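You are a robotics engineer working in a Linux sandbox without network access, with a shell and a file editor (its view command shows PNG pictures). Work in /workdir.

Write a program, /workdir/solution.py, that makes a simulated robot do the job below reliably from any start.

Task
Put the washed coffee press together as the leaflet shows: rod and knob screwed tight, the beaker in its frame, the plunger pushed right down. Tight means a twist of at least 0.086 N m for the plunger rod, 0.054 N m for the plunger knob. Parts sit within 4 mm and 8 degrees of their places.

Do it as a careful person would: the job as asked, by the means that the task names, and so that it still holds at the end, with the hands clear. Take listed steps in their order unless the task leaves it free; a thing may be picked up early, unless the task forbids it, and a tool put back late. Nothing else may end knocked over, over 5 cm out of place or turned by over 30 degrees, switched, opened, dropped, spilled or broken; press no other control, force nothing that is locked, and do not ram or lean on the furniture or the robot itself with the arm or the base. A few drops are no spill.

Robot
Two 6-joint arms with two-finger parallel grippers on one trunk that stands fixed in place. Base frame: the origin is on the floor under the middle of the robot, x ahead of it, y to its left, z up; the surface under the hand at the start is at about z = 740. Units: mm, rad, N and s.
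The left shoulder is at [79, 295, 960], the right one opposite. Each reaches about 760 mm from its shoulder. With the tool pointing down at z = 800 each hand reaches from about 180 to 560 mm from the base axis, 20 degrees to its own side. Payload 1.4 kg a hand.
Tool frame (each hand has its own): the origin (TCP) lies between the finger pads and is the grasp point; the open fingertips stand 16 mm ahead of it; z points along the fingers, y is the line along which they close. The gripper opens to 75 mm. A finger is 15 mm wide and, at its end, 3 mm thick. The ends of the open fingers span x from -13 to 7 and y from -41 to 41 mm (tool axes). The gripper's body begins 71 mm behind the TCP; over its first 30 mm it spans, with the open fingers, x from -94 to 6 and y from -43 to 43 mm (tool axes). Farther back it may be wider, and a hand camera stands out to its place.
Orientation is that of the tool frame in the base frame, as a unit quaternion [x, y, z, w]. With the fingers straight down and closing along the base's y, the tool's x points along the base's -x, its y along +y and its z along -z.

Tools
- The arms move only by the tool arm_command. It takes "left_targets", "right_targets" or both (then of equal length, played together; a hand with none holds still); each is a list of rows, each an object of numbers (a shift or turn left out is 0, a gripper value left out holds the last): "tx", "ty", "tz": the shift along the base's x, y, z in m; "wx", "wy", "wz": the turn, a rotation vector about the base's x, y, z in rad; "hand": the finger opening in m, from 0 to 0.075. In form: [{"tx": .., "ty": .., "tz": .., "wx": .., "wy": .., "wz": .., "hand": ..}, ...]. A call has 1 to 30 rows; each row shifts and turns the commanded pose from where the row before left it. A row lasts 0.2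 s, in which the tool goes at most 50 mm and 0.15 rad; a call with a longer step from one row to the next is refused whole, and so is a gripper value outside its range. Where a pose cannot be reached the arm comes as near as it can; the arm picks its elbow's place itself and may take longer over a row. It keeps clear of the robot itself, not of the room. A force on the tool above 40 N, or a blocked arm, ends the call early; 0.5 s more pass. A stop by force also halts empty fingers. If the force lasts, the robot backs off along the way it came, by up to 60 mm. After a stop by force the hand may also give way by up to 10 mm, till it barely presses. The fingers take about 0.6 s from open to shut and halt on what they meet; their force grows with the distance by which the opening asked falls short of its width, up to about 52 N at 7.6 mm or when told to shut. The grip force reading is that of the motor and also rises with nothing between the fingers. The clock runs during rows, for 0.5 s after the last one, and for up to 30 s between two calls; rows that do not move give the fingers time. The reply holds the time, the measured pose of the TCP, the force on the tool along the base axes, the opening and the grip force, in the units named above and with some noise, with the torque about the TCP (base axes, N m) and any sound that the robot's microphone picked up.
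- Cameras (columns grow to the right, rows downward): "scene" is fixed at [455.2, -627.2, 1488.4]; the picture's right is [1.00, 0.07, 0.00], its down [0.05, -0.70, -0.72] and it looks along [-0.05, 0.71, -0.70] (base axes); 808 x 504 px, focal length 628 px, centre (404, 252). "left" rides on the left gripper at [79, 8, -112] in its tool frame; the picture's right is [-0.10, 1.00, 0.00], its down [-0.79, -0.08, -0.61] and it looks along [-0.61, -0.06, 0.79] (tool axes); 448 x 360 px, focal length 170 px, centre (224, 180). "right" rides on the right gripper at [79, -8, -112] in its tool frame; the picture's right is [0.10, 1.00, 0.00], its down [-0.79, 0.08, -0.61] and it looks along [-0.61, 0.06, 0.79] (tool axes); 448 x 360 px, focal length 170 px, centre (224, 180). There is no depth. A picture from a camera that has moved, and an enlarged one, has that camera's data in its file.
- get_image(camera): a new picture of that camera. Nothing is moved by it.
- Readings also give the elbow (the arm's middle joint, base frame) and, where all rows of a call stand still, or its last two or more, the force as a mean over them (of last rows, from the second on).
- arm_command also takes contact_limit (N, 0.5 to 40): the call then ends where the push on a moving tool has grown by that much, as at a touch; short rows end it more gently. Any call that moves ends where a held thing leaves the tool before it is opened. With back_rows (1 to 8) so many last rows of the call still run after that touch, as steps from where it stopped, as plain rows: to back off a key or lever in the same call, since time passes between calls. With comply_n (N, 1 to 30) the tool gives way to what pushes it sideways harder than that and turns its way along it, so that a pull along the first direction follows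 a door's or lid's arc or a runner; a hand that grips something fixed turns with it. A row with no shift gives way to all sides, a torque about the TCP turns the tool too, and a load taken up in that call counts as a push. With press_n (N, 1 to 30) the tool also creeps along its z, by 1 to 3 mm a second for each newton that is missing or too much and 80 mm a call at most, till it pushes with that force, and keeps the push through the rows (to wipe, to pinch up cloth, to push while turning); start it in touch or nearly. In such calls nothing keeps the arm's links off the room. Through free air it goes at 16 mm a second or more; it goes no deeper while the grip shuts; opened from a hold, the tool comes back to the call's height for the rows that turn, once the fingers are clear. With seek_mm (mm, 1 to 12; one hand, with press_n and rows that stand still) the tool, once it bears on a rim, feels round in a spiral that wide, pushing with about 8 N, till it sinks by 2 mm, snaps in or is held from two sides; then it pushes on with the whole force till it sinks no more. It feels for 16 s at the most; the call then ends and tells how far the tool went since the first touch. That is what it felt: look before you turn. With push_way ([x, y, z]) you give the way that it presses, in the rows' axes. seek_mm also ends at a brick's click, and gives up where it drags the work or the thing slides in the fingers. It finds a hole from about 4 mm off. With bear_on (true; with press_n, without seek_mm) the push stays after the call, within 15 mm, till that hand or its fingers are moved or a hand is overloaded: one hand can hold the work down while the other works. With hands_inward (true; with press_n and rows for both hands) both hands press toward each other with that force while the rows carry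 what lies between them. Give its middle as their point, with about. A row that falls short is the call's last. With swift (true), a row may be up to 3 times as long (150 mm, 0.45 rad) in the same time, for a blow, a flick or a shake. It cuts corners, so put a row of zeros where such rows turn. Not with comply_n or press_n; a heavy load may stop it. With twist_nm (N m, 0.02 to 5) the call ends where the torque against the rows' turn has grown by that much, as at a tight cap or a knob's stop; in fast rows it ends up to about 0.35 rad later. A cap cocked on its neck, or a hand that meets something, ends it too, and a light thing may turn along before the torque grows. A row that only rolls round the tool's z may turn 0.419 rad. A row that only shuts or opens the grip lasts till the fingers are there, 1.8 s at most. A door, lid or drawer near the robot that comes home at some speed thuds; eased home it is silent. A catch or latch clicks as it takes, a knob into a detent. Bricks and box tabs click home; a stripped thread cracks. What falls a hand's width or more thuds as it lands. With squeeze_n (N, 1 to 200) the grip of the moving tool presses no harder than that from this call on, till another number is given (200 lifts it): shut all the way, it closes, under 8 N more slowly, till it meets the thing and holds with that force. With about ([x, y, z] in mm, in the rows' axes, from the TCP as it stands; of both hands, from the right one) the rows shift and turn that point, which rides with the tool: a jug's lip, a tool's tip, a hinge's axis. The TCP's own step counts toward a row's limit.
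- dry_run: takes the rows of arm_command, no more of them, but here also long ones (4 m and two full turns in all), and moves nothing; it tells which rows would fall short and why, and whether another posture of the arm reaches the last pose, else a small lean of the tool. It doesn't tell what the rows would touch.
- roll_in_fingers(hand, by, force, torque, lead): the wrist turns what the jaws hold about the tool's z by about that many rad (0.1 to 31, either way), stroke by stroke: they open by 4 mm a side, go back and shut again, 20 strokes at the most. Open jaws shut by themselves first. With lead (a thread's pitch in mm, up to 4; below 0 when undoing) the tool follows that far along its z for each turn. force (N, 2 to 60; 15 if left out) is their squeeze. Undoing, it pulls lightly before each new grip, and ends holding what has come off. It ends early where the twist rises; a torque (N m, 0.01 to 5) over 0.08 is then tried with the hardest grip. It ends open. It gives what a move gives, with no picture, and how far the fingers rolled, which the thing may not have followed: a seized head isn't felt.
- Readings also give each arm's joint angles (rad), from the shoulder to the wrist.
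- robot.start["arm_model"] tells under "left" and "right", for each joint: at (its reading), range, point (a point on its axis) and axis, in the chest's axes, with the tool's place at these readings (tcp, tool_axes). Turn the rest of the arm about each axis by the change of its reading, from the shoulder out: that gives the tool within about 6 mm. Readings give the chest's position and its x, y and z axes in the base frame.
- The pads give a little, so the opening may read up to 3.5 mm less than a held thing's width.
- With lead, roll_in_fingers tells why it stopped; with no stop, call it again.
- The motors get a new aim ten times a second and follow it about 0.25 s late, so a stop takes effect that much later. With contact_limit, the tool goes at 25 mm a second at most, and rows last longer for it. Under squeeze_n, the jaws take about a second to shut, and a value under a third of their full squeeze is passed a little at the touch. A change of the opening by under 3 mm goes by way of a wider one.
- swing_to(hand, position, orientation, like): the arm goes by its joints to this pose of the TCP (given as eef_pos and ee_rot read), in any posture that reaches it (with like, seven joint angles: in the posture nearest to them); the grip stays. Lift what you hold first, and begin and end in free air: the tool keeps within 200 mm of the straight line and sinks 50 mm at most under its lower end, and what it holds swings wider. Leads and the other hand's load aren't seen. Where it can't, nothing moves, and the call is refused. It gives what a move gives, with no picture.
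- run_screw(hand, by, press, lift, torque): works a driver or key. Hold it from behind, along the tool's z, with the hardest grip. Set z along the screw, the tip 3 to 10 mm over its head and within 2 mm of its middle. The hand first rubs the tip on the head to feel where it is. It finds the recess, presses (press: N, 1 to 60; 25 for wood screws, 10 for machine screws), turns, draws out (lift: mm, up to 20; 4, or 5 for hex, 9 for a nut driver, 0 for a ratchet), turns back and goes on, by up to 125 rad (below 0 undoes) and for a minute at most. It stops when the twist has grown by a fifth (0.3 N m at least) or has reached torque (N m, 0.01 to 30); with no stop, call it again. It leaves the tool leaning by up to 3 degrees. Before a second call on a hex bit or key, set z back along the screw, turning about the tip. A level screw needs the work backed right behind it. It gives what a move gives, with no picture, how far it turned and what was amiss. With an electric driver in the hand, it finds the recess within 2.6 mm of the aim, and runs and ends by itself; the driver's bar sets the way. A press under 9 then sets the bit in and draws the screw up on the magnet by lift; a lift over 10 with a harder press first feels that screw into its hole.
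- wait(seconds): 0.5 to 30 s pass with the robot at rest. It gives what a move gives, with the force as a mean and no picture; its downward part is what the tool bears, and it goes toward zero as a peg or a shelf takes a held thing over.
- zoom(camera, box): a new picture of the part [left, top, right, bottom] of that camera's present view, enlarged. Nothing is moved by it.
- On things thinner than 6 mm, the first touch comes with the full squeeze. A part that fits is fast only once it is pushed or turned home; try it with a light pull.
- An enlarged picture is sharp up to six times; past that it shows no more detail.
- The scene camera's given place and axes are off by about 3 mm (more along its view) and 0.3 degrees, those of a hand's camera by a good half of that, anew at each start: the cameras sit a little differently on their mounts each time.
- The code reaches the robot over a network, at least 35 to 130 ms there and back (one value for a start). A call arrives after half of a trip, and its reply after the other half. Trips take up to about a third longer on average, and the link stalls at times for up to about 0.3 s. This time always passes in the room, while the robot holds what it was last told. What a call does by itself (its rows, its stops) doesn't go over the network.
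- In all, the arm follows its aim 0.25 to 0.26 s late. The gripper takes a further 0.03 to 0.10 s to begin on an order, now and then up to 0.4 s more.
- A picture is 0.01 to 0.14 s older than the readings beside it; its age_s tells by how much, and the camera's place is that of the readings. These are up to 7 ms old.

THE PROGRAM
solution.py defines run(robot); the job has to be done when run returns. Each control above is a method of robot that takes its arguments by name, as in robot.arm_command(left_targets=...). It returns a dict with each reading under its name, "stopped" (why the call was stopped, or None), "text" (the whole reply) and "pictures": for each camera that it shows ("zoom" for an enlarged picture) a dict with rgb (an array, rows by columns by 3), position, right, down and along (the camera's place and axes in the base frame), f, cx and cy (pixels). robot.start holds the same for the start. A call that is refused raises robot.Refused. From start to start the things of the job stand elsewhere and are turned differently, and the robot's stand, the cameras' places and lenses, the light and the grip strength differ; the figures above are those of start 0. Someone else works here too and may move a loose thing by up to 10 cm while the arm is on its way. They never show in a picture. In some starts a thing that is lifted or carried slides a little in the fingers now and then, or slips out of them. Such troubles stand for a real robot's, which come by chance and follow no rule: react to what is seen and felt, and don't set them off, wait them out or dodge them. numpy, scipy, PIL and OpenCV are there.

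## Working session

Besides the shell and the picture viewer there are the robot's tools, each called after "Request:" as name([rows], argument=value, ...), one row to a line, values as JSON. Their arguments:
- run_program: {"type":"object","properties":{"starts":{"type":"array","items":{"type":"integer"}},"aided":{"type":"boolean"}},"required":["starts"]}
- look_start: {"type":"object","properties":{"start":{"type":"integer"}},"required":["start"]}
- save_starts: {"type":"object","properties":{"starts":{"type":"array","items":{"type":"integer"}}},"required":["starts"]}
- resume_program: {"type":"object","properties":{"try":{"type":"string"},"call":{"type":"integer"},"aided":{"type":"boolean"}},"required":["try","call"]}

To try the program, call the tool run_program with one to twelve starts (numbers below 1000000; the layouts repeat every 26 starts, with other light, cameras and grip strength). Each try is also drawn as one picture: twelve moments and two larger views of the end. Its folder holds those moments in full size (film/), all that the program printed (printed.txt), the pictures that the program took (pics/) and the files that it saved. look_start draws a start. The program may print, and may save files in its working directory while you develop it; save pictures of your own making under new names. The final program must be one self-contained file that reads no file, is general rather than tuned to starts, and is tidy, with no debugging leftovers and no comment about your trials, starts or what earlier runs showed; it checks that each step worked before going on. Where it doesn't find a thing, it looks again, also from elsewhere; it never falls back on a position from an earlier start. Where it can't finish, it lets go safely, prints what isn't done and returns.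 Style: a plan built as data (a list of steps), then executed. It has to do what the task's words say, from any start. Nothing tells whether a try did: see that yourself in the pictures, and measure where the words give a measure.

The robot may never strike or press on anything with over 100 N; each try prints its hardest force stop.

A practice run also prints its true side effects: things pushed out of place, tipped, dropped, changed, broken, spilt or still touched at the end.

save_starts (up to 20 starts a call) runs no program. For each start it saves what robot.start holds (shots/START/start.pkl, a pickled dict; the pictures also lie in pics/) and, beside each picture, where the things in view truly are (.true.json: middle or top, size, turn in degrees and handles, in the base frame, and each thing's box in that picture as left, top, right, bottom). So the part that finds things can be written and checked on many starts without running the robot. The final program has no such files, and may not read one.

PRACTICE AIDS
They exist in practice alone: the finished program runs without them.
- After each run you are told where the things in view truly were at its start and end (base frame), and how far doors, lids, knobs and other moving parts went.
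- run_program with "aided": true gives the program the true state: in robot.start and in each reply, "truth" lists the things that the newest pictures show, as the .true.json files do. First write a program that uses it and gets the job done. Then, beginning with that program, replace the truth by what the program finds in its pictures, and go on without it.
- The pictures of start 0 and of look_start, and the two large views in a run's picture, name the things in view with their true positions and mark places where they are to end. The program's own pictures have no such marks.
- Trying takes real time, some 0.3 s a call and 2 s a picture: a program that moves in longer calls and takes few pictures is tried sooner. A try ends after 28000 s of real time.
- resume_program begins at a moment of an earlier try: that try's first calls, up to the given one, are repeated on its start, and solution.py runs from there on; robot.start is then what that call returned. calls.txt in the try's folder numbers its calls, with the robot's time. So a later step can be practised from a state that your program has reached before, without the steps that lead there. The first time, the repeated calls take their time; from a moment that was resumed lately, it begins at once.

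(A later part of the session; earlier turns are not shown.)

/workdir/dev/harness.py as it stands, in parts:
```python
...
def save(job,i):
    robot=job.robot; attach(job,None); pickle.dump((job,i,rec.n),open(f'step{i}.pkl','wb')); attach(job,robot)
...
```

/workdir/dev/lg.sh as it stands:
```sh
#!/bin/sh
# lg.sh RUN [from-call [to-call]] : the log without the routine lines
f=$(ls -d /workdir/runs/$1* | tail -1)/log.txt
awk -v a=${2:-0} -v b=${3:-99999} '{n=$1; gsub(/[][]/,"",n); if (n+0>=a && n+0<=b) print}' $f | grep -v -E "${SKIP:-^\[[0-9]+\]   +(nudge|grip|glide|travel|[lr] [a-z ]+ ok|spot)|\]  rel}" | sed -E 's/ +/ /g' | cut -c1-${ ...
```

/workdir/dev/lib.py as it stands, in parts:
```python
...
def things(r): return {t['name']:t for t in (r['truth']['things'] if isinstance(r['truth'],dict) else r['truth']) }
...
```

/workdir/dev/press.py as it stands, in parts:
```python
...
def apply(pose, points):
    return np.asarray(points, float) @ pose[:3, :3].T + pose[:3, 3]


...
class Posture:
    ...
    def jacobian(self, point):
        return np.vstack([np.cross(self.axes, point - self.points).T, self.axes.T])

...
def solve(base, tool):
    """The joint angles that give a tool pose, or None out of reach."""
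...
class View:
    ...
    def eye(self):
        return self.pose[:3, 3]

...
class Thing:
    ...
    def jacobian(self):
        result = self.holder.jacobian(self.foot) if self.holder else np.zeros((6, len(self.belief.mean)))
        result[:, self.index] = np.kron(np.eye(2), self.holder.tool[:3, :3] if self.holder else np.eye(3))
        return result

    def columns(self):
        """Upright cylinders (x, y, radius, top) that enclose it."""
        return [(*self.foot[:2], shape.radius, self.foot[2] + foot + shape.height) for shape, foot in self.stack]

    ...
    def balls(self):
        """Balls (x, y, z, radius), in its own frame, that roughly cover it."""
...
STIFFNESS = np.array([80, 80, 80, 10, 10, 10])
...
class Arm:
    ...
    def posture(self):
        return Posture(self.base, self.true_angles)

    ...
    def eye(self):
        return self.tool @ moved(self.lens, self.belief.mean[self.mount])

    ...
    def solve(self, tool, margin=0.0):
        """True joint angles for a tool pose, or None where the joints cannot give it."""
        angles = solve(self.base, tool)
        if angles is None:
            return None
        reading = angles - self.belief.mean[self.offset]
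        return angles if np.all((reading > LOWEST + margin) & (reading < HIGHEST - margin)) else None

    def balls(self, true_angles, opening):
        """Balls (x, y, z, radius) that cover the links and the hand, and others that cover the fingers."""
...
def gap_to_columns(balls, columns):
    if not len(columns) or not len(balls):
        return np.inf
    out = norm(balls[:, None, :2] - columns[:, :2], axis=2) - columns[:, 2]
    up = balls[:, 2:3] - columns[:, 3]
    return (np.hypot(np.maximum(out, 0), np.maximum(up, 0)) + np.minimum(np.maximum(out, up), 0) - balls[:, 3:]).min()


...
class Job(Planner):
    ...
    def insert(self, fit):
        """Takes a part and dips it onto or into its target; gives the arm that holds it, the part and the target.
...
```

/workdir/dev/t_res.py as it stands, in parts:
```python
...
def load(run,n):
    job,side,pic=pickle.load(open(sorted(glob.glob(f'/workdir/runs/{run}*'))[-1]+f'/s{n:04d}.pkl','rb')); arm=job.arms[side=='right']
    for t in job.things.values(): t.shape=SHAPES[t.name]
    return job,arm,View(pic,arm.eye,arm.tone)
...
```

View /workdir/tmp/a.png

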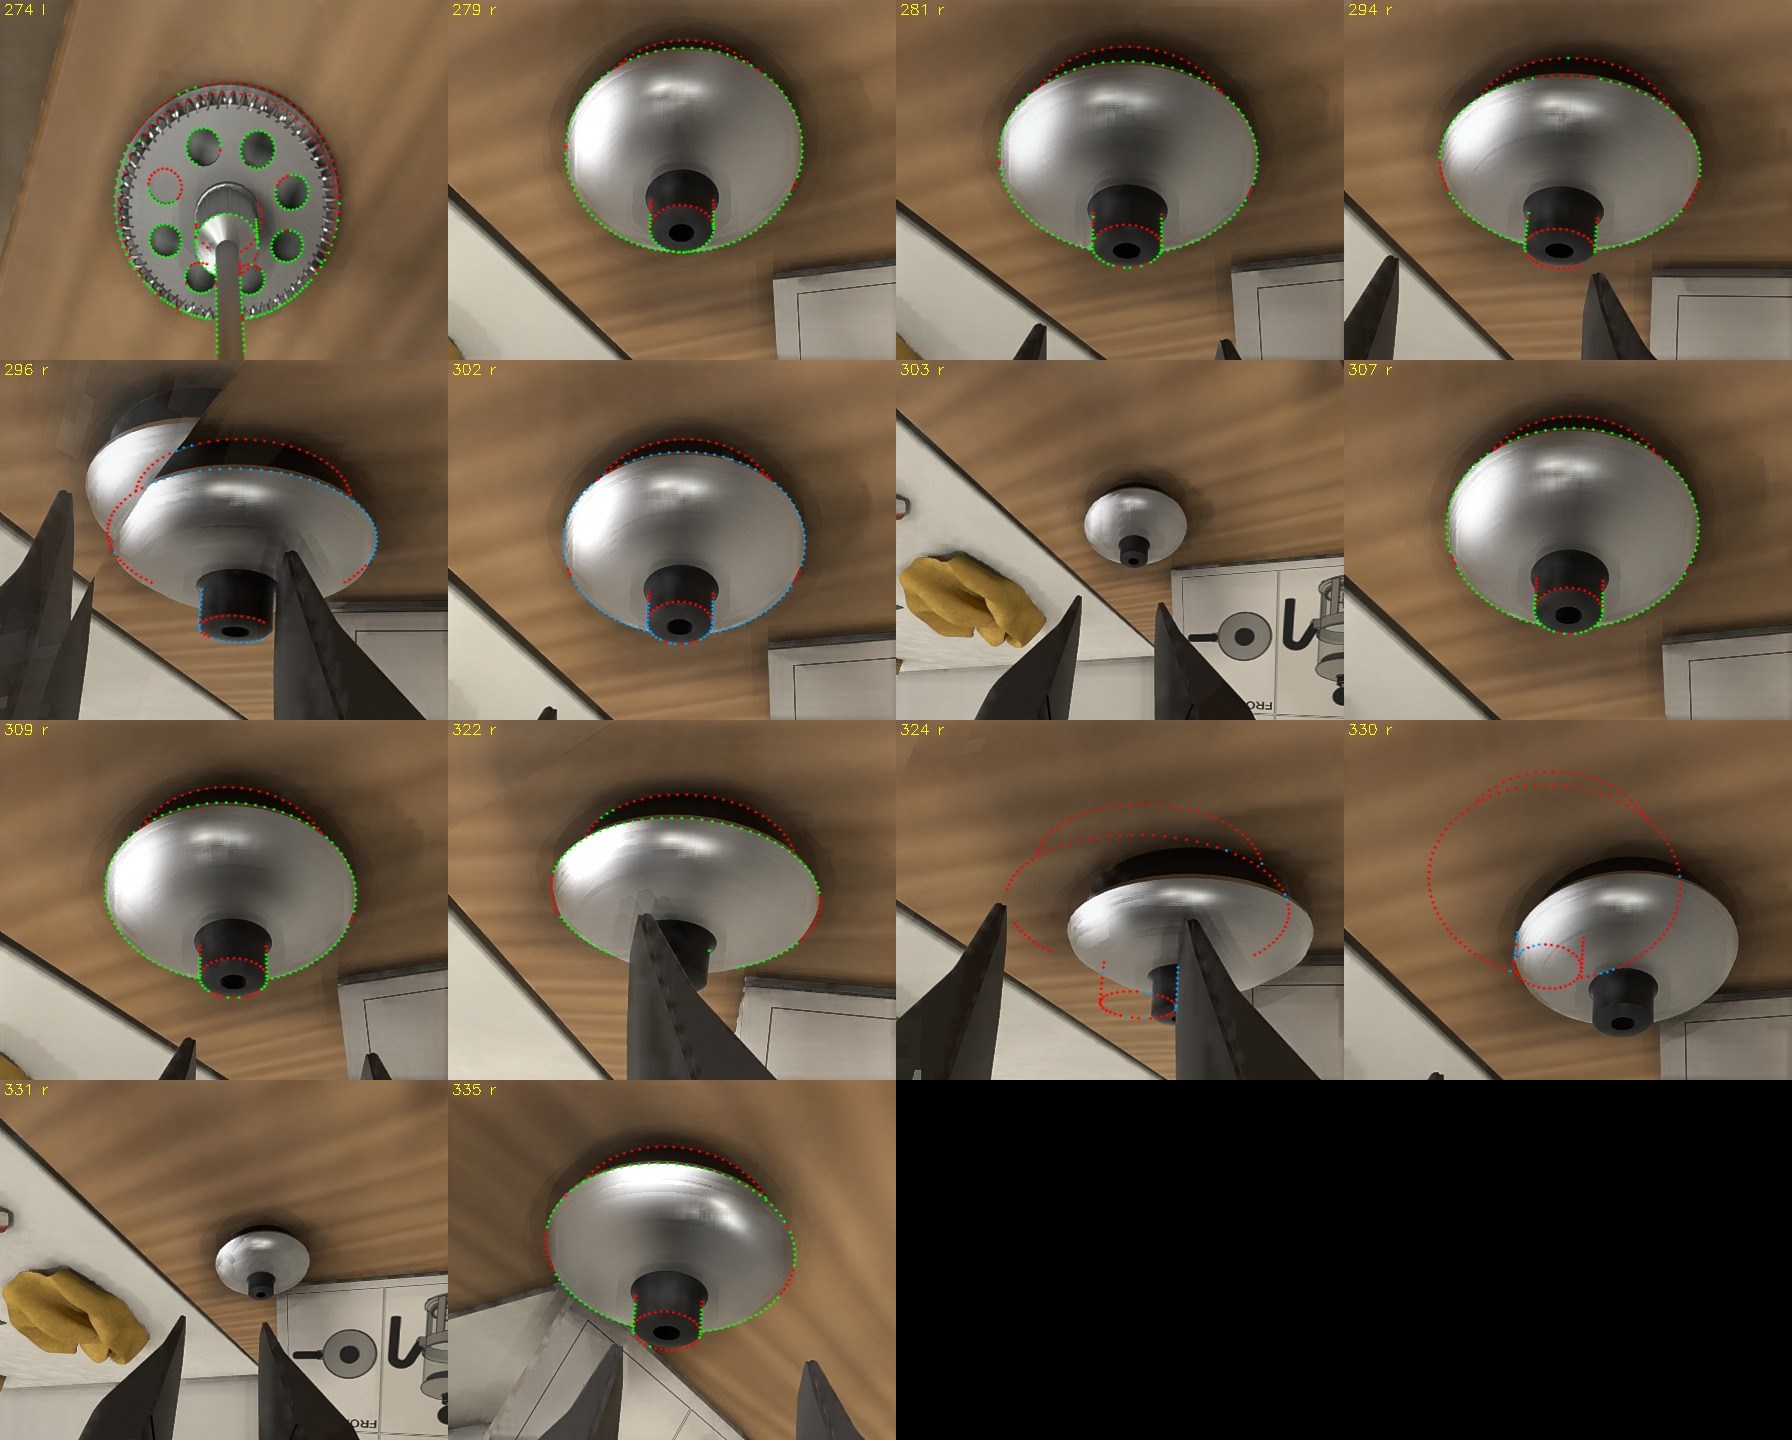

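```bash
cd /workdir; SKIP=nudge dev/lg.sh 031_start5 0 36 | grep -E "spot|beaker|travel" | head -70; cat > tmp/q.py <<'E'
import sys,pickle; sys.path.insert(0,'/workdir/dev')
import numpy as np, press as P
np.set_printoptions(precision=1,suppress=True)
job,i,n=pickle.load(open(sys.argv[1],'rb'))
for t in job.things.values(): print(t.name,t.known,t.foot,t.merit,t.parts,t.handle)
E
python3 tmp/q.py runs/031_start5/step1.pkl; python3 tmp/q.py runs/031_start5/step6.pkl; python3 -c "
import json
for t in json.load(open('shots/5/pics/'+sorted(__import__('os').listdir('shots/5/pics'))[-1]))[:0]: print(t)
" 2>/dev/null; ls shots/5 shots/5/pics
```

```text
[3] travel l [ 310. 140. 1010.] miss [-1.6 0.1 1.1 -0.2 0.2 0.1]
[4] spot l [('frame', 493, -113, 1.1), ('mesh d', 347, 103, 1.0), ('cross ', 362, -132, 0.9), ('spring', 441, 86, 0.9), ('knob', 259, -234, 0.8)]
[5] spot l [('spring', 442, 86, 1.9), ('mesh d', 348, 104, 1.9)]
[8] travel r [ 310. -140. 1010.] miss [-1.5 0.6 0.6 0.2 0.4 0.4]
[9] spot r []
[9] spot r [('cross ', 379, -128, 2.0), ('frame', 509, -105, 2.1), ('lid', 548, -272, 0.8), ('beaker', 426, -292, 0.9)]
[10] spot r [('frame', 512, -103, 3.1), ('cross ', 382, -127, 3.0), ('spring', 452, 94, 2.9), ('mesh d', 357, 108, 2.9)]
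[10] spot r []
[13] travel l [ 340. 200. 1010.] miss [ 0.1 -0. -1.5 0.3 0.4 -0.1]
[14] spot l [('spring', 447, 95, 3.9), ('frame', 510, -101, 4.1), ('cross ', 380, -126, 3.9)]
[14] spot l [('rod', 526, 84, 1.0)]
[15] spot l []
[15] spot l []
[18] travel r [ 340. -200. 1010.] miss [ 0.3 1.3 -0.9 0.1 -0.2 0.1]
[19] spot r [('frame', 510, -100, 4.9)]
[19] spot r [('beaker', 431, -287, 1.8)]
[20] spot r [('frame', 512, -96, 5.9), ('spring', 448, 99, 4.9), ('mesh d', 354, 111, 3.8)]
[20] spot r []
[23] travel l [ 320. 260. 1000.] miss [-0.8 -0.6 0.7 0.1 -0.2 -0.3]
[24] spot l [('spring', 447, 99, 6.0), ('mesh d', 352, 111, 4.8), ('frame', 511, -96, 6.8)]
[24] spot l [('rod', 526, 89, 2.0)]
[25] spot l []
[25] spot l []
[28] travel r [ 320. -260. 1000.] miss [-0.7 -0.2 2.9 0.2 -0.4 0.1]
[29] spot r [('beaker', 431, -284, 2.5)]
[29] spot r []
[30] spot r [('frame', 511, -95, 7.9), ('cross ', 382, -122, 5.0), ('rod', 527, 90, 3.0)]
[30] spot r [('lid', 556, -261, 1.6)]
[33] travel l [330. 60. 980.] miss [-1.1 -0.8 0.6 -0.3 0. -0.3]
[34] spot l [('frame', 512, -95, 8.9), ('cross ', 382, -122, 5.9)]
[34] spot l [('knob', 287, -231, 1.6)]
[35] spot l [('rod', 527, 90, 4.1), ('spring', 447, 100, 6.9), ('frame', 511, -95, 9.7)]
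cross plate True [ 382.2 -121.8  740. ] 5.888271169271739 {'cross plate': 0.0} None
mesh disc True [352.2 111.8 758. ] 4.806755868280007 {'mesh disc': 0.0} None
spring plate True [446.8 100.  758. ] 6.87322324711597 {'spring plate': 0.0} None
rod True [526.6  90.5 748. ] 4.060078546982693 {'rod': 0.0} None
lid True [ 555.8 -260.3  740. ] 1.6192579838925227 {'lid': 0.0} None
knob True [ 286.7 -231.   740. ] 1.5906450988263559 {'knob': 0.0} None
frame True [511.4 -94.6 740. ] 9.697282151150963 {'frame': 0.0} [-0.5 -0.9  0. ]
beaker True [ 431.8 -283.2  740. ] 2.5026575932982755 {'beaker': 0.0} None
cross plate True [286.3 -72.2 740. ] 5.888271169271739 {'cross plate': 0.0, 'mesh disc': 2.1, 'spring plate': 3.2, 'rod': 7.0} None
mesh disc False [290.2 -70.3 742. ] 4.806755868280007 {'mesh disc': 0.0} None
spring plate False [288.2 -67.1 743.3] 6.87322324711597 {'spring plate': 0.0} None
rod False [286.2 -72.2 746.5] 4.060078546982693 {'rod': 0.0} None
lid True [ 549.9 -263.   740. ] 1.6192579838925227 {'lid': 0.0} None
knob True [ 281.3 -231.3  740. ] 1.5906450988263559 {'knob': 0.0} None
frame True [507.3 -97.1 739.9] 9.697282151150963 {'frame': 0.0} [-0.5 -0.9  0. ]
beaker True [ 426.4 -284.9  740. ] 2.5026575932982755 {'beaker': 0.0} None
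shots/5:
pics
start.pkl

shots/5/pics:
000_left.json
000_left.png
000_left.true.json
000_right.json
000_right.png
000_right.true.json
000_scene.json
000_scene.png
000_scene.true.json
```

```bash
cd /workdir; cat > tmp/q2.py <<'E'
import sys,pickle; sys.path.insert(0,'/workdir/dev')
import numpy as np, press as P
from press import *
np.set_printoptions(precision=1,suppress=True,linewidth=200)
for n in (279,281,294,296,309,322,335):
    job,side,pic=pickle.load(open(f'runs/031_start5/s{n:04d}.pkl','rb'))
    a=job.arms[1]; b=job.things['beaker']
    links,f,tool=a.balls(a.true_angles,44)
    cols=np.array(b.columns())
    print(n,'tool',tool[:3,3],'eye',a.eye[:3,3],'beaker',b.foot,[round(gap_to_columns(l[None],cols)) for l in links])
    ang=np.linspace(0,6.28,36); rim=b.foot+np.c_[33*np.cos(ang),33*np.sin(ang),0*ang+118.5]
    loc=apply(inv(tool),rim); print('   rim in tool',loc.min(0),loc.max(0))
q=np.radians([8.2,44.4,92.6,17.3,18.9,34.])
links,f,tool=a.balls(q,44); print(tool[:3,3],[round(gap_to_columns(l[None],cols)) for l in links]); print(links)
print(apply(inv(tool),rim)[::3])
E
python3 tmp/q2.py; ls runs/031_start5/film
```

```text
279 tool [ 547.4 -263.2  836.7] eye [ 432.6 -205.5  888.9] beaker [ 426.4 -284.9  740. ] [265, 272, 290, 283, 243, 206, 173, 161, 116, 93, 78, 50, 120, 99, 76, 64, 45]
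   rim in tool [  39.4 -112.8  -85.8] [ 95.4 -46.9 -51. ]
281 tool [ 551.  -258.5  812.6] eye [ 435.2 -202.4  862.9] beaker [ 427.7 -284.4  740. ] [262, 266, 281, 269, 225, 184, 147, 141, 93, 73, 69, 34, 108, 83, 57, 49, 37]
   rim in tool [  25.5 -115.6 -108.9] [ 81.  -49.7 -73.3]
294 tool [ 528.6 -267.6  807.4] eye [ 418.5 -209.4  866.8] beaker [ 428.1 -284.2  740. ] [262, 264, 278, 268, 225, 185, 149, 134, 89, 65, 53, 22, 94, 73, 52, 45, 32]
   rim in tool [  19.3 -100.3  -94.2] [ 77.1 -34.6 -62.1]
296 tool [ 533.2 -262.9  777.9] eye [ 421.8 -206.3  836.2] beaker [ 427.9 -284.3  740. ] [256, 255, 265, 249, 202, 158, 119, 112, 63, 45, 51, 12, 86, 60, 34, 35, 32]
   rim in tool [   4.4 -106.4 -123.5] [ 62.  -40.5 -91.2]
309 tool [ 557.6 -250.6  810.7] eye [ 441.2 -196.9  861.7] beaker [ 428.6 -284.6  740. ] [261, 264, 277, 266, 222, 182, 146, 143, 93, 75, 74, 37, 112, 85, 60, 53, 42]
   rim in tool [  23.5 -123.1 -113.9] [ 79.5 -57.3 -78.7]
322 tool [ 516.6 -278.2  793.4] eye [ 408.4 -218.9  855.2] beaker [ 428.9 -284.6  740. ] [260, 261, 273, 259, 215, 173, 135, 118, 74, 49, 38, 7, 79, 60, 37, 32, 24]
   rim in tool [  10.4  -88.9 -100.9] [ 69.  -23.9 -68.9]
335 tool [ 565.9 -262.2  806. ] eye [ 492.7 -363.   865.6] beaker [ 429.3 -284.7  740. ] [247, 236, 239, 244, 213, 180, 156, 153, 103, 86, 50, 83, 99, 124, 66, 55, 39]
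   rim in tool [  40.1   57.8 -110. ] [ 98.1 123.6 -78.7]
[ 546.  -260.9  779.5] [257, 255, 265, 248, 201, 157, 117, 115, 64, 49, 58, 19, 92, 65, 37, 38, 34]
[[ 149.1 -287.1 1031.8   45. ]
 [ 204.5 -279.1 1089.    45. ]
 [ 262.7 -270.7 1149.    55. ]
 [ 346.7 -258.6 1146.1   45. ]
 [ 393.9 -251.8 1094.9   36. ]
 [ 434.4 -246.  1051.    36. ]
 [ 471.5 -240.6 1010.8   38. ]
 [ 560.8 -227.7  973.2   44. ]
 [ 503.1 -236.1  944.5   38. ]
 [ 521.9 -247.   909.1   35. ]
 [ 530.2 -224.   860.7   27. ]
 [ 506.1 -265.5  860.6   27. ]
 [ 572.2 -248.4  890.5   27. ]
 [ 548.1 -289.9  890.4   27. ]
 [ 462.8 -212.7  878.9   14. ]
 [ 443.5 -201.4  861.7   14. ]
 [ 428.  -192.4  841.3   25. ]]
[[  10.2  -62.6  -98.9]
 [  20.9  -50.3 -105.5]
 [  35.5  -46.2 -114.4]
 [  49.7  -51.4 -123.2]
 [  59.7  -64.4 -129.3]
 [  62.6  -81.7 -131.1]
 [  57.5  -98.2 -128. ]
 [  46.  -109.3 -120.9]
 [  31.2 -111.9 -111.8]
 [  17.3 -105.3 -103.3]
 [   8.4  -91.2  -97.8]
 [   6.8  -73.8  -96.8]]
00_0s.png
01_35s.png
02_73s.png
03_110s.png
04_150s.png
05_188s.png
06_251s.png
07_319s.png
08_396s.png
09_492s.png
10_607s.png
11_714s.png
```

```bash
cd /workdir; grep -E "^(27[6-9]|28[0-9]|29[0-9]|30[0-9]|31[0-9]|32[0-9]|33[0-9]) " runs/031_start5/calls.txt | tr '\n' ';' | cut -c1-1500; python3 -c "
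from PIL import Image
im=Image.open('runs/031_start5/film/10_607s.png'); print(im.size); im.save('tmp/a.png')"
```

```text
276 562.4 s arm_command;277 563.2 s swing_to;278 564.2 s arm_command;279 564.2 s zoom;280 567.0 s arm_command;281 567.1 s zoom;282 569.4 s arm_command;283 571.6 s arm_command;284 573.8 s arm_command;285 576.0 s arm_command;286 576.8 s arm_command;287 577.7 s arm_command;288 578.5 s arm_command;289 579.5 s arm_command;290 581.7 s arm_command;291 585.7 s arm_command;292 586.5 s swing_to;293 587.4 s arm_command;294 587.5 s zoom;295 589.7 s arm_command;296 590.0 s zoom;297 591.1 s arm_command;298 593.5 s arm_command;299 596.9 s arm_command;300 597.7 s swing_to;301 598.5 s arm_command;302 598.5 s zoom;303 598.9 s zoom;304 602.9 s arm_command;305 603.6 s swing_to;306 604.4 s arm_command;307 604.5 s zoom;308 606.9 s arm_command;309 606.9 s zoom;310 609.3 s arm_command;311 611.8 s arm_command;312 614.3 s arm_command;313 616.7 s arm_command;314 617.5 s arm_command;315 618.4 s arm_command;316 619.4 s arm_command;317 620.4 s arm_command;318 622.6 s arm_command;319 626.5 s arm_command;320 627.3 s swing_to;321 628.3 s arm_command;322 628.4 s zoom;323 630.8 s arm_command;324 630.9 s zoom;325 631.9 s arm_command;326 634.5 s arm_command;327 637.7 s arm_command;328 638.5 s swing_to;329 639.3 s arm_command;330 639.5 s zoom;331 639.8 s zoom;332 646.8 s arm_command;333 647.6 s swing_to;334 648.4 s arm_command;335 648.4 s zoom;336 650.0 s arm_command;337 650.8 s arm_command;338 651.7 s arm_command;339 652.5 s arm_command;
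(640, 400)
```

View /workdir/tmp/a.png

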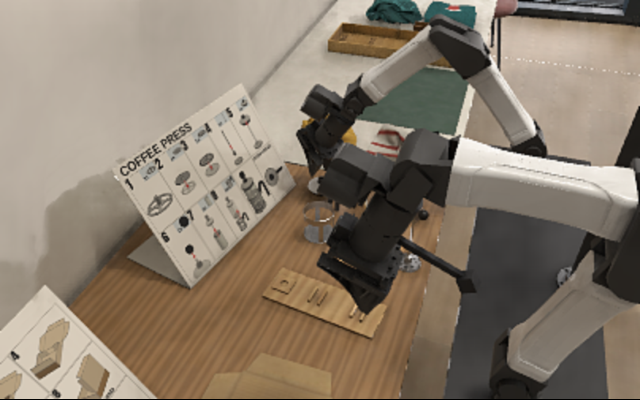

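```bash
cd /workdir; cat > tmp/q2.py <<'E'
import sys,pickle,json; sys.path.insert(0,'/workdir/dev')
import numpy as np, press as P
from press import *
np.set_printoptions(precision=1,suppress=True,linewidth=200)
for n in (279,281,294,296,307,309,322,324,335):
    job,side,pic=pickle.load(open(f'runs/031_start5/s{n:04d}.pkl','rb'))
    a=job.arms[1]; tau=(a.aim-a.angles)*STIFFNESS
    J=a.posture.jacobian(a.tool[:3,3]); J[:3]/=1000
    print(n,a.angles*57.3,'defl',(a.aim-a.angles)*1e3,'wrench',np.linalg.solve(J.T,-tau),a.support)
for t in json.load(open('shots/5/pics/000_scene.true.json')): print(t)
E
python3 tmp/q2.py;  python3 -c "
from PIL import Image
im=Image.open('shots/5/pics/000_scene.png'); im=im.crop((200,60,620,360)).resize((1260,900),Image.LANCZOS); im.save('tmp/a.png')"
```

```text
279 [ 7.9 37.8 88.9 27.2 19.9 31.6] defl [-0.2 -0.4  0.6 -4.1  1.6 -0.6] wrench [ 0.5  0.2  0.2 -0.   0.2 -0. ] -0.5
281 [ 8.5 40.4 91.4 21.3 19.8 31.9] defl [  1.9  45.5   3.6 -21.9  11.5   0.2] wrench [-9.9 -2.   7.7  0.6 -1.4  0.4] 7.9
294 [ 8.8 41.1 90.  28.5 22.2 30.3] defl [ -1.2  16.3   8.9   5.3  13.  -10.7] wrench [-0.3  0.3  3.1  0.2  0.1 -0.1] 2.2
296 [ 8.6 44.1 92.5 21.3 20.6 31.1] defl [ -1.1   0.9  -6.9 -13.1  11.4   0.7] wrench [-3.2 -0.4  0.1  0.2 -0.6  0.2] 0.2
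307 [ 8.5 39.3 87.9 28.1 20.6 31.8] defl [-0.5  7.3  6.8 -5.4 13.  -8.6] wrench [ 1.3  0.5  2.   0.1  0.5 -0.1] 0.3
309 [ 8.5 41.5 90.2 20.4 17.8 33.3] defl [ -0.4  41.5  17.6 -13.4  59.3 -30.1] wrench [-2.4 -0.1  8.2  0.8  0.4 -0. ] 7.8
322 [ 8.6 42.6 91.1 28.5 24.4 28.2] defl [-2.7 21.6 12.9  5.3 15.1 -8.6] wrench [ 0.3  0.7  4.3  0.2  0.2 -0.1] 2.2
324 [ 8.6 46.  90.3 20.3 21.5 31.2] defl [ -0.1 -16.8  26.7   8.   10.9 -11.8] wrench [17.1  3.4 -1.5 -0.5  3.9 -1.1] -1.3
335 [  0.8  50.1  73.7  38.4 -20.6 -45.7] defl [-1.3 12.9 13.8  1.4 16.4 -8.5] wrench [4.1 0.1 3.1 0.  1.1 0.2] 2.0
time_s
things
```

View /workdir/tmp/a.png

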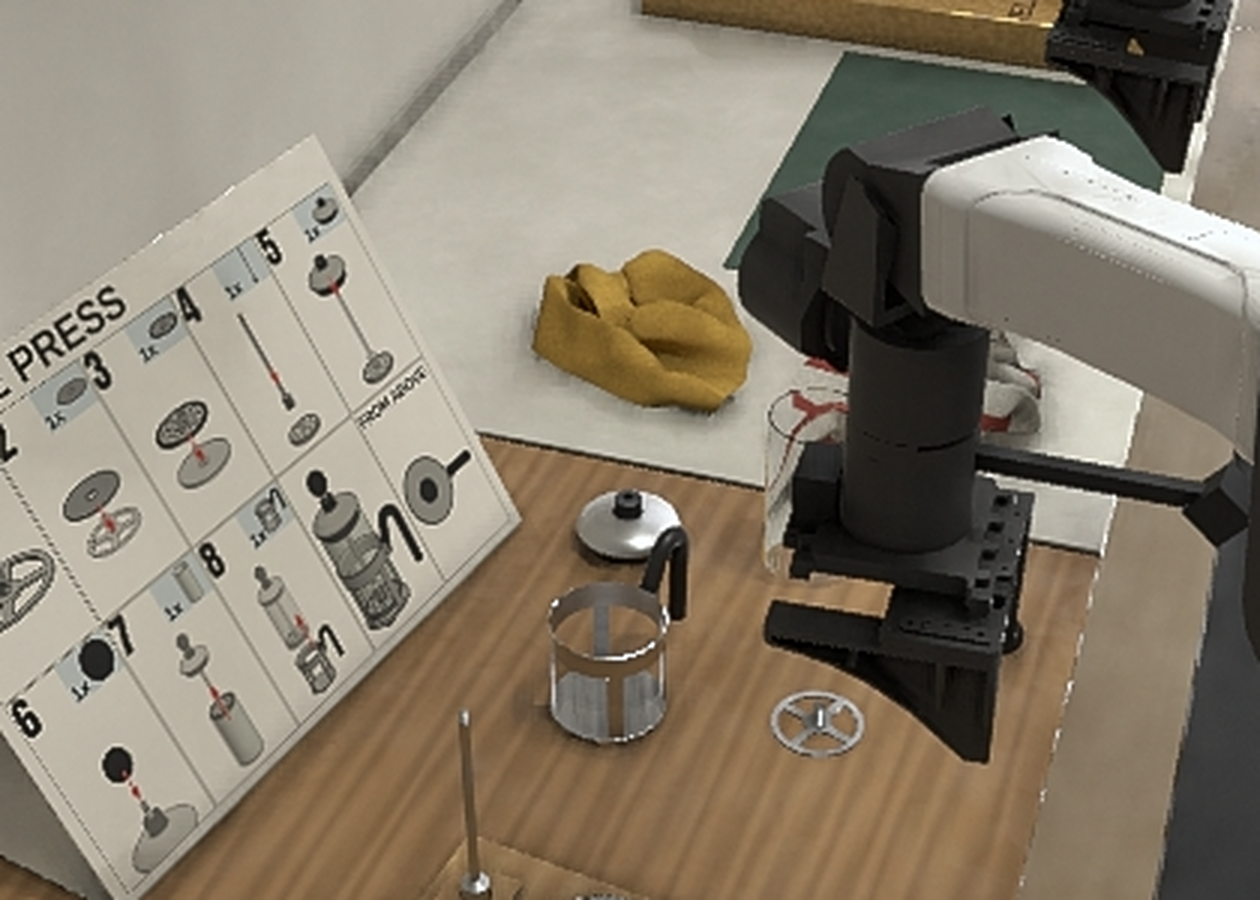

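```bash
cd /workdir; python3 -c "
from PIL import Image,ImageDraw
import glob
fs=sorted(glob.glob('runs/031_start5/film/*.png'))
S=Image.new('RGB',(4*480,3*400))
for i,f in enumerate(fs):
    im=Image.open(f).crop((260,130,500,330)).resize((480,400),Image.LANCZOS); ImageDraw.Draw(im).text((3,3),f.split('/')[-1],fill='yellow'); S.paste(im,(i%4*480,i//4*400))
S.save('tmp/a.png')"
```

```text
(no output)
```

View /workdir/tmp/a.png

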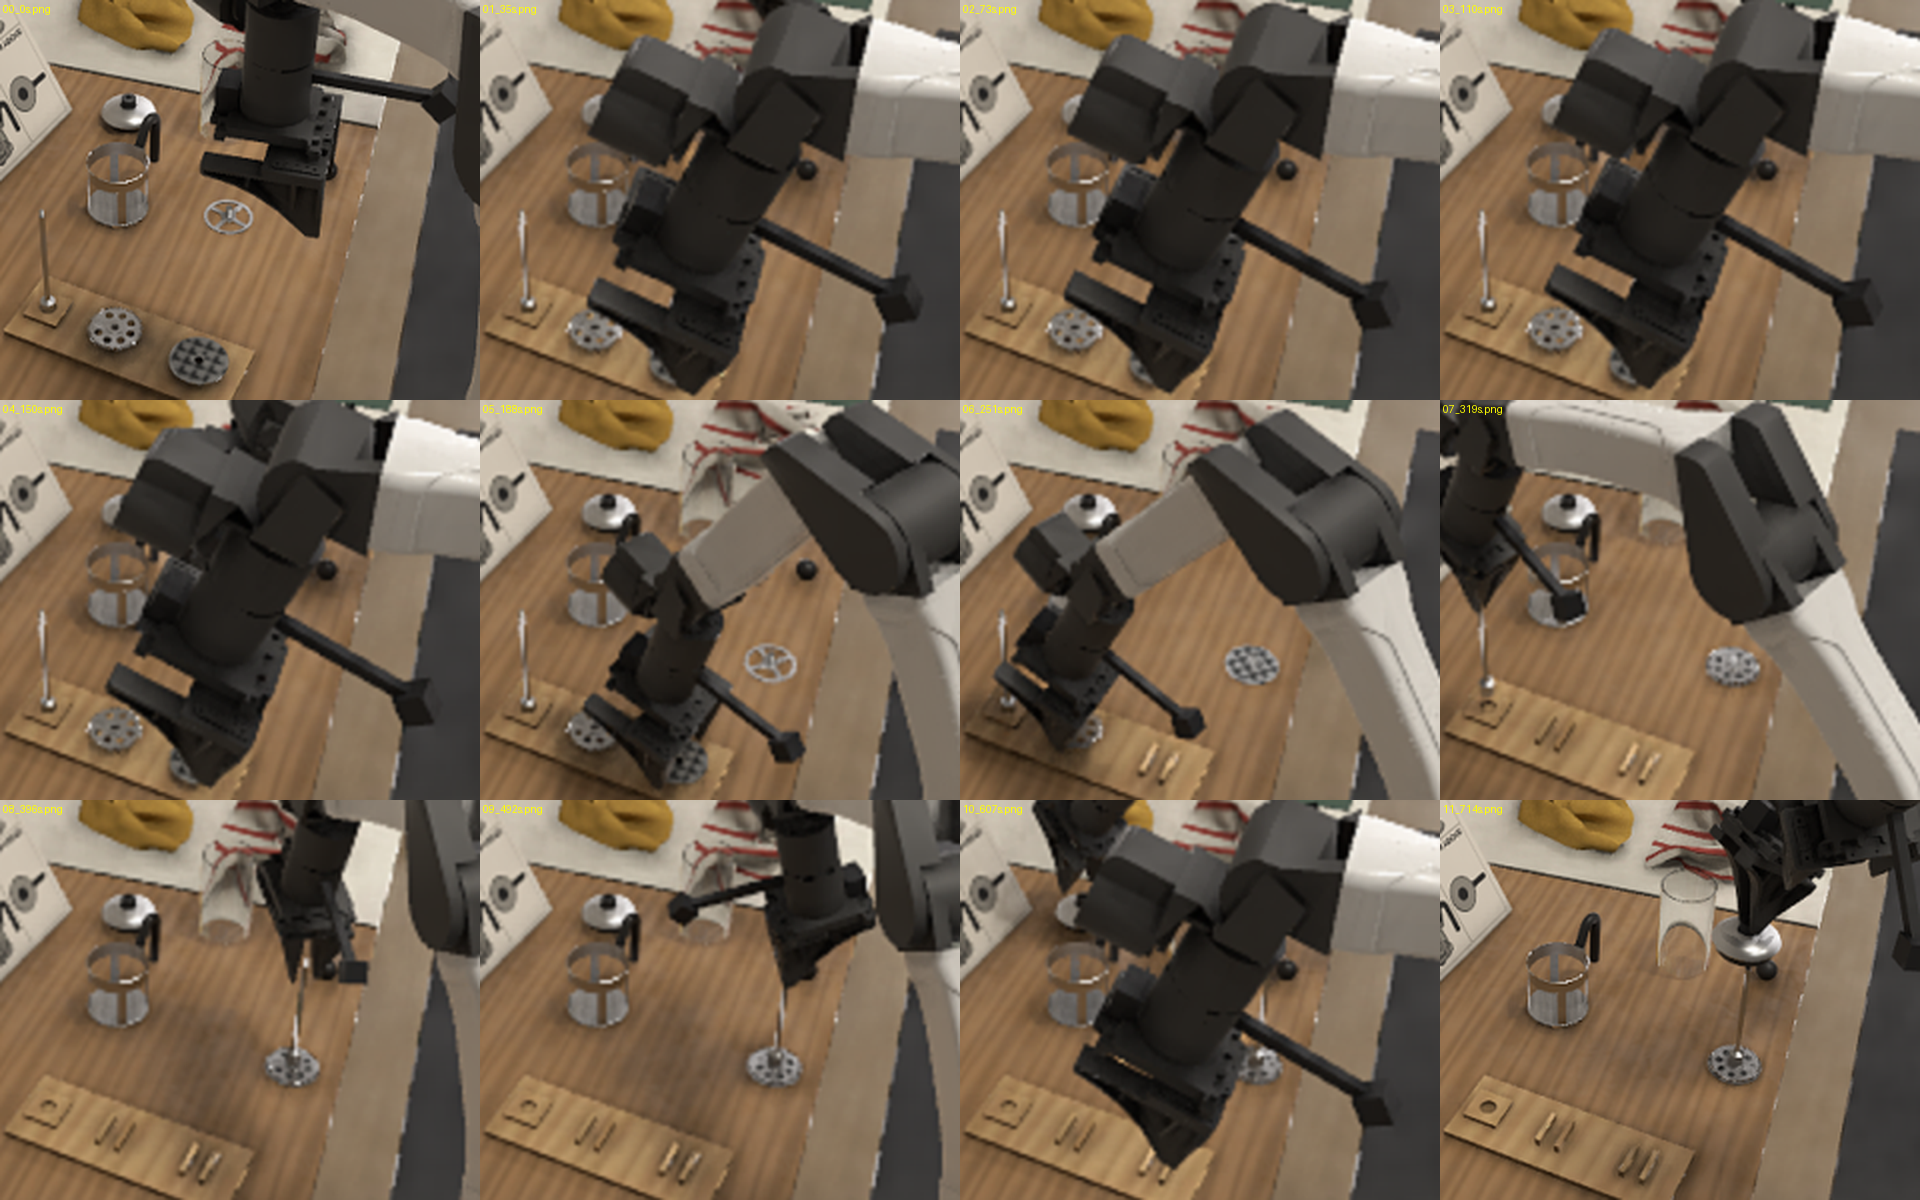

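```bash
cd /workdir; for d in runs/*; do n=$(wc -l < $d/calls.txt); s=$(grep -h -E "STOP|TEXT|RELOCATE" $d/log.txt $d/printed.txt 2>/dev/null | cut -c1-90 | head -3 | tr '\n' '|'); echo "$(basename $d) $n $s"; done | cut -c1-230; dev/lg.sh 030_start4 | head -30
```

```text
002_start0 9 
003_start4 49 
004_start3 129 
005_start4 15 
006_start12 35 
007_start12 42 
008_start7 182 
009_start0 71 
009_start2 71 
009_start3 71 
009_start7 71 
009_start8 71 
009_start9 71 
010_start4 101 
011_start3 1 
011_start7 1 
011_start8 1 
012_start3 58 
012_start8 58 
013_start4 44 
014_start4 150 
015_start4 133 
016_start4 179 
017_start4 187 
018_start4 199 
019_start4 293 
020_start4 212 
021_start4 217 
022_start4 395 
023_start4 479 
024_start4 68 
024_start7 95 
024_start9 84 
025_start4 62 
025_start7 101 
025_start9 84 
026_start4 222 
027_start4 230 
028_start4 236 
029_start4 144 
030_start12 284 [173] RELOCATE rod|[178] RELOCATE rod|[183] RELOCATE rod|
030_start4 218 [43] STOP stopped in row 19 (left hand): the held thing left the tool; the commanded pose |[43]   TEXT heard: thud|[51] RELOCATE mesh disc|
030_start5 344 
030_start9 321 
031_start12 419 
031_start3 192 
031_start5 379 [302] RELOCATE lid|[330] RELOCATE lid|[336] STOP stopped in row 4 (right hand): the force on the tool passed its limit at 40 N (|
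031_start7 63 [63] STOP stopped in row 4 (left hand): the held thing left the tool; the commanded pose i|
031_start9 875 [588] RELOCATE beaker|[657] RELOCATE beaker|[726] RELOCATE beaker|
[0] STEP 0 find the parts t 0 20:16:38
[30] STEP 1 stand the cross plate within reach of both hands t 75.3 20:18:21
[30] STEP 2 lay the mesh disc on the cross plate t 75.3 20:18:21
[30] grasp mesh disc left tilt 0.26 [-32.1 22. 132.2 11.6 -4.4 -16.8]
[43] STOP stopped in row 19 (left hand): the held thing left the tool; the commanded pose is now the measured one
[43] TEXT heard: thud
[43] RECOVER Trouble('the left arm stopped in row 19 (left hand): the held thing left the tool; the commanded pose is now the measured one') ['stack', 'g', 'insert', 'pre
[47] grasp mesh disc left tilt 0.26 [-45.9 43.2 94.9 27. -0. -0. ]
[51] l mesh d NO q0.41 n100 s-1.0 sd30.2 
[51] RELOCATE mesh disc
[52] grasp mesh disc right tilt 0.26 [ 37.2 35.6 108.5 24.9 -10.1 -42.3]
[57] r mesh d NO q0.68 n110 s4.6 sd4.7 
[57] RELOCATE mesh disc
[62] l rod NO q0.38 n29 s-1.0 sd0.6 
[63] l cross NO - sd0.2 
[63] l lid NO - sd0.2 
[63] l knob NO - sd0.4 
[63] l frame NO q0.30 n29 s-1.0 sd0.2 
[63] l beaker NO - sd0.4 
[63] grasp mesh disc right tilt 0.26 [ 39.6 35.2 109.3 23.1 -8.4 -33.7]
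[68] r mesh d NO q0.67 n110 s6.5 sd4.0 
[68] RELOCATE mesh disc
[73] l rod NO q0.39 n33 s-1.0 sd0.5 
[74] l cross NO - sd0.2 
[74] l lid NO - sd0.2 
[74] l knob NO - sd0.4 
[74] l frame NO - sd0.2 
[74] l beaker NO - sd0.4 
[74] grasp mesh disc right tilt 0.26 [ 39.6 35.2 109.3 23.1 -8.4 -33.7]
[79] r mesh d NO q0.68 n110 s6.6 sd3.9 
```

```bash
cd /workdir; python3 - <<'E'
import json,numpy as np
from PIL import Image
S=Image.new('RGB',(4*480,4*300))
for s in range(13):
    j=json.load(open(f'shots/{s}/pics/000_scene.json')); t=json.load(open(f'shots/{s}/pics/000_scene.true.json'))
    print(s,np.round(j['position']),round(j['f']),[(x['name'].split()[-1][:5],*[round(v) for v in (x.get('middle') or x.get('top'))[:2]]) for x in t['things']])
    S.paste(Image.open(f'shots/{s}/pics/000_scene.png').resize((480,300),Image.LANCZOS),(s%4*480,s//4*300))
S.save('tmp/a.png')
E
```

```text
Traceback (most recent call last):
  File "<stdin>", line 6, in <module>
TypeError: 'NoneType' object is not subscriptable
```

View /workdir/tmp/a.png

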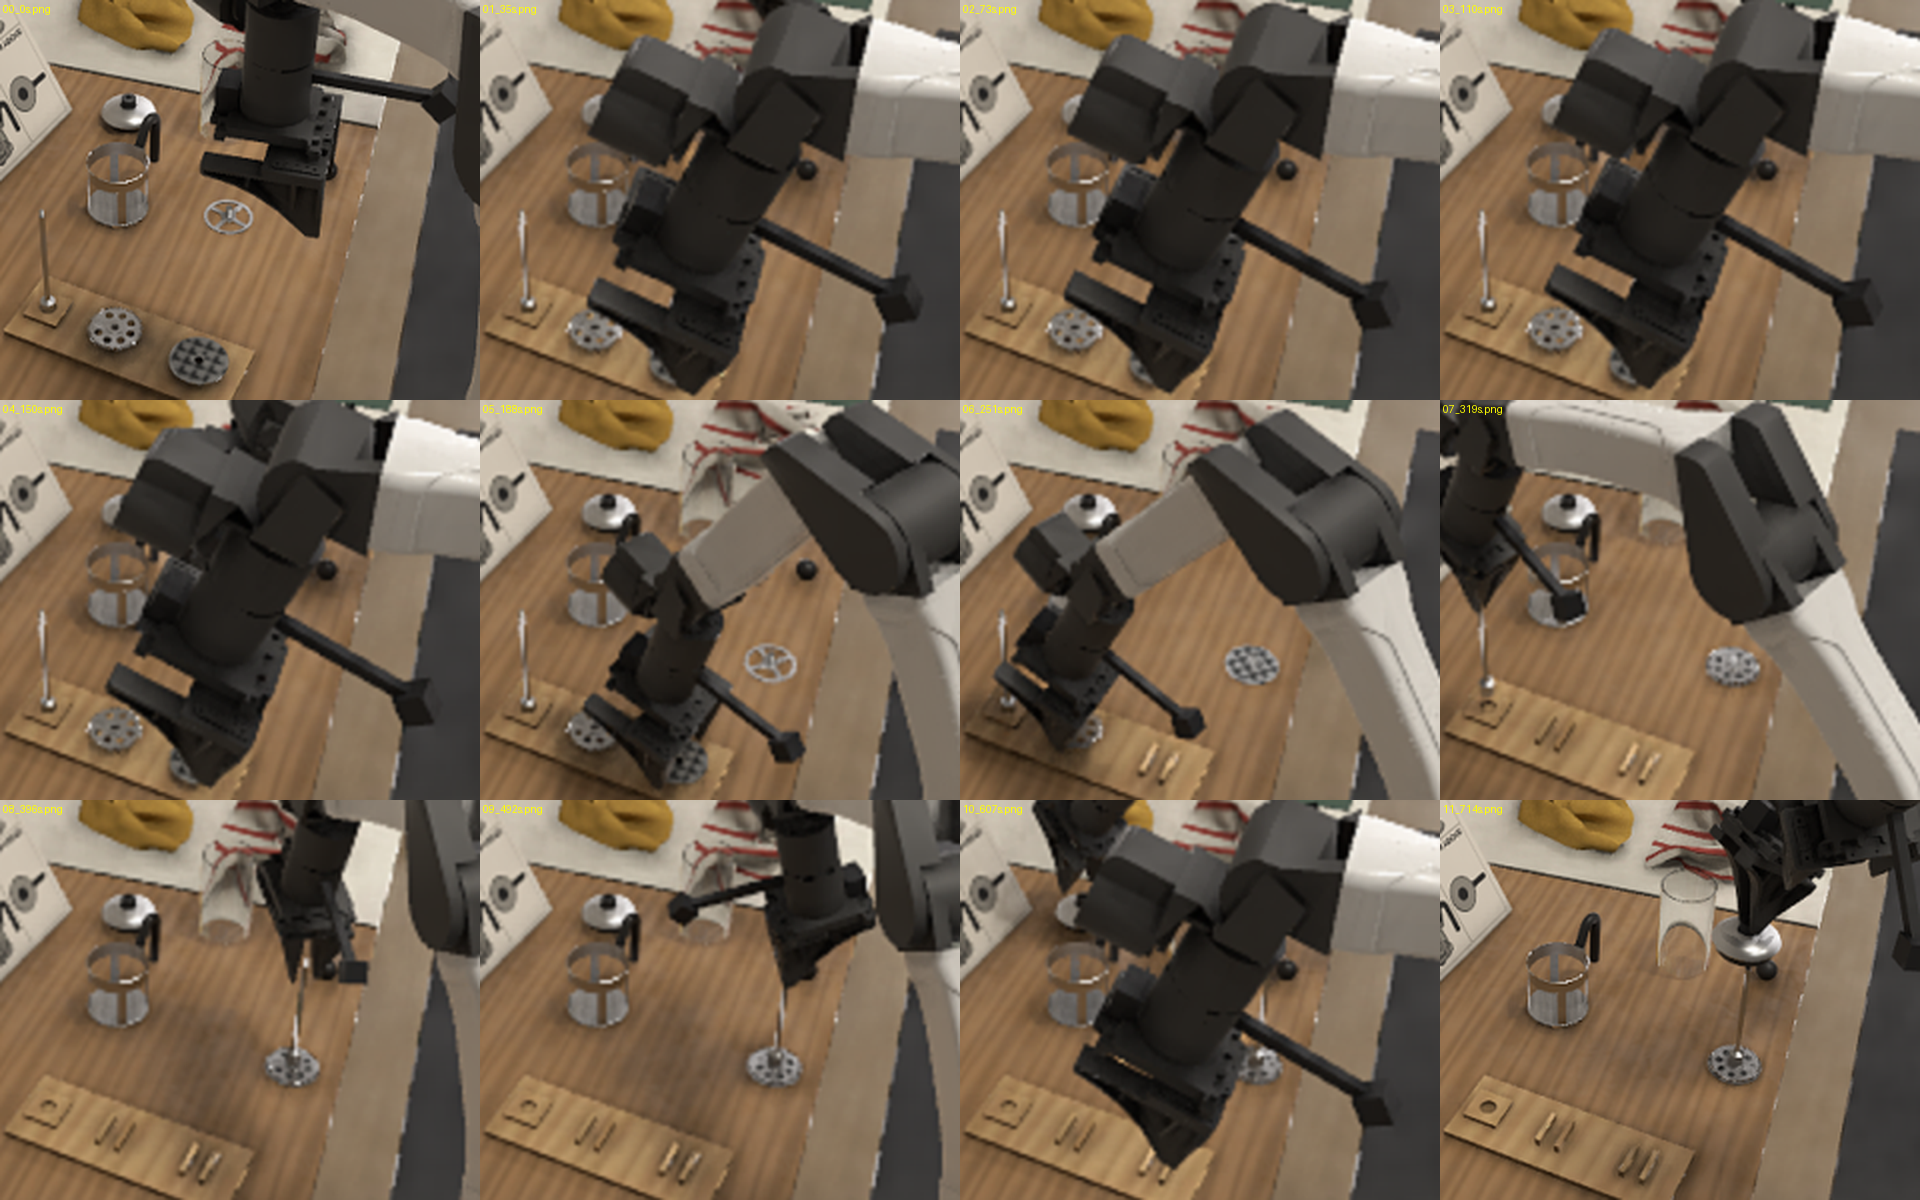

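```bash
cd /workdir; python3 - <<'E'
import json,numpy as np
from PIL import Image
S=Image.new('RGB',(4*480,4*300))
t=json.load(open(f'shots/5/pics/000_scene.true.json')); print(t['things'][:2])
for s in range(13):
    j=json.load(open(f'shots/{s}/pics/000_scene.json')); t=json.load(open(f'shots/{s}/pics/000_scene.true.json'))
    out=[]
    for x in t['things']:
        k=[k for k in x if k.startswith('middle') or k.startswith('top')]
        out.append(x['name'].split()[-1][:5]+str([round(v) for v in x[k[0]][:2]]).replace(' ',''))
    print(s,np.round(j['position']) if 'position' in j else j,*out)
    S.paste(Image.open(f'shots/{s}/pics/000_scene.png').resize((480,300),Image.LANCZOS),(s%4*480,s//4*300))
S.save('tmp/a.png')
E
```

```text
[{'name': 'cross plate', 'centre': [378.0, -125.0, 749.0], 'size': [58.0, 58.0, 18.0], 'yaw': -112.0, 'tilt': 0, 'foot_top_z': [740.0, 758.0], 'box': [457, 290, 488, 312]}, {'name': 'mesh disc', 'centre': [351.0, 108.0, 759.0], 'size': [60.0, 60.0, 1.0], 'yaw': -97.0, 'tilt': 0, 'foot_top_z': [758.0, 759.0], 'box': [435, 377, 473, 407]}]Traceback (most recent call last):
  File "<stdin>", line 10, in <module>
IndexError: list index out of range
```

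```bash
cd /workdir; python3 - <<'E'
import json,numpy as np
from PIL import Image
S=Image.new('RGB',(4*480,4*300))
for s in range(13):
    j=json.load(open(f'shots/{s}/pics/000_scene.json')); t=json.load(open(f'shots/{s}/pics/000_scene.true.json'))
    out=[x['name'].split()[-1][:5]+str([round(v) for v in x['centre'][:2]]).replace(' ','') for x in t['things'] if 'centre' in x]
    print(s,np.round(j['position']) if 'position' in j else list(j),*out)
    S.paste(Image.open(f'shots/{s}/pics/000_scene.png').resize((480,300),Image.LANCZOS),(s%4*480,s//4*300))
S.save('tmp/a.png')
E
```

```text
0 [ 455. -627. 1488.] plate[410,-49] disc[283,26] plate[354,90] lid[450,-192] beake[654,23] frame[494,72] rod[413,143] knob[494,-112] board[343,80] leafl[549,326] flap[182,292] wing[181,447] lid[101,372]
1 [ 229. -693. 1460.] plate[303,5] disc[422,92] plate[516,103] lid[408,-59] beake[475,-203] frame[516,-47] rod[596,113] knob[331,-159] board[501,101] towel[437,-407] flap[485,378]
2 [   96. -1326.  1977.] plate[309,-169] disc[347,-23] plate[439,0] lid[329,-351] beake[460,-315] frame[508,-183] rod[517,19] knob[384,-118] board[425,-4] flap[435,227] towel[386,-557] wing[326,337] lid[435,341]
3 [-156. 1152. 1806.] plate[355,7] disc[407,212] plate[502,212] lid[285,-102] beake[564,-132] frame[478,22] rod[582,213] knob[435,-187] towel[386,-407] board[487,212] flap[435,377] wing[326,487] napki[627,-411] lid[435,491]
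4 [ 368. -669. 1428.] plate[367,-20] disc[320,136] plate[415,135] lid[350,-143] beake[491,-142] frame[513,12] rod[495,135] knob[397,-231] board[400,135] flap[435,378] towel[387,-407]
5 [ 195.  809. 1634.] plate[378,-125] disc[351,108] plate[445,96] lid[550,-265] beake[425,-286] frame[501,-120] rod[525,85] knob[282,-234] towel[386,-507] board[431,97] flap[435,277] wing[326,387] lid[435,391]
6 [ 452.  565. 1452.] plate[387,-87] disc[342,64] plate[436,74] lid[346,-229] beake[492,-310] frame[485,-119] rod[516,81] knob[344,-322] board[421,72] flap[435,228] wing[326,338] lid[435,341]
7 [ 184. -538. 1610.] plate[533,59] disc[411,187] plate[501,217] lid[339,-18] beake[486,-180] frame[526,-37] rod[576,242] knob[328,-106] towel[436,-407] board[486,212] flap[485,377] wing[376,487]
8 [ 288.  916. 1856.] plate[437,20] disc[445,174] plate[536,202] lid[593,29] beake[479,-200] frame[600,-95] rod[612,227] knob[494,-57] wing[426,487] ear[418,610] lid[535,491] flap[535,377] towel[486,-407] side[417,731] wall[535,609]
9 [ -37. -784. 1351.] plate[497,-71] disc[356,34] plate[450,49] lid[381,-90] beake[309,-273] frame[462,-249] rod[529,61] knob[408,-371] board[435,47] flap[435,227] wing[326,337] lid[435,341] towel[386,-557]
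10 [ 209. -584. 1607.] plate[556,246] disc[425,117] plate[520,110] lid[425,-80] beake[538,-144] frame[556,-23] rod[599,104] knob[383,-177] towel[487,-407] board[505,111] flap[535,378] wing[426,488]
11 [ 244.  592. 1414.] plate[402,51] disc[321,215] plate[411,188] lid[364,-47] beake[521,-210] frame[525,-49] rod[488,164] knob[419,-154] towel[386,-407] board[397,192] flap[435,377] napki[627,-411] wing[326,487]
12 [ 378. -610. 1323.] plate[445,-4] disc[401,264] plate[495,255] lid[372,103] beake[612,-94] frame[521,106] rod[575,248] knob[331,-139] board[481,257] flap[485,427] wing[376,537] lid[485,541] towel[436,-357]
```

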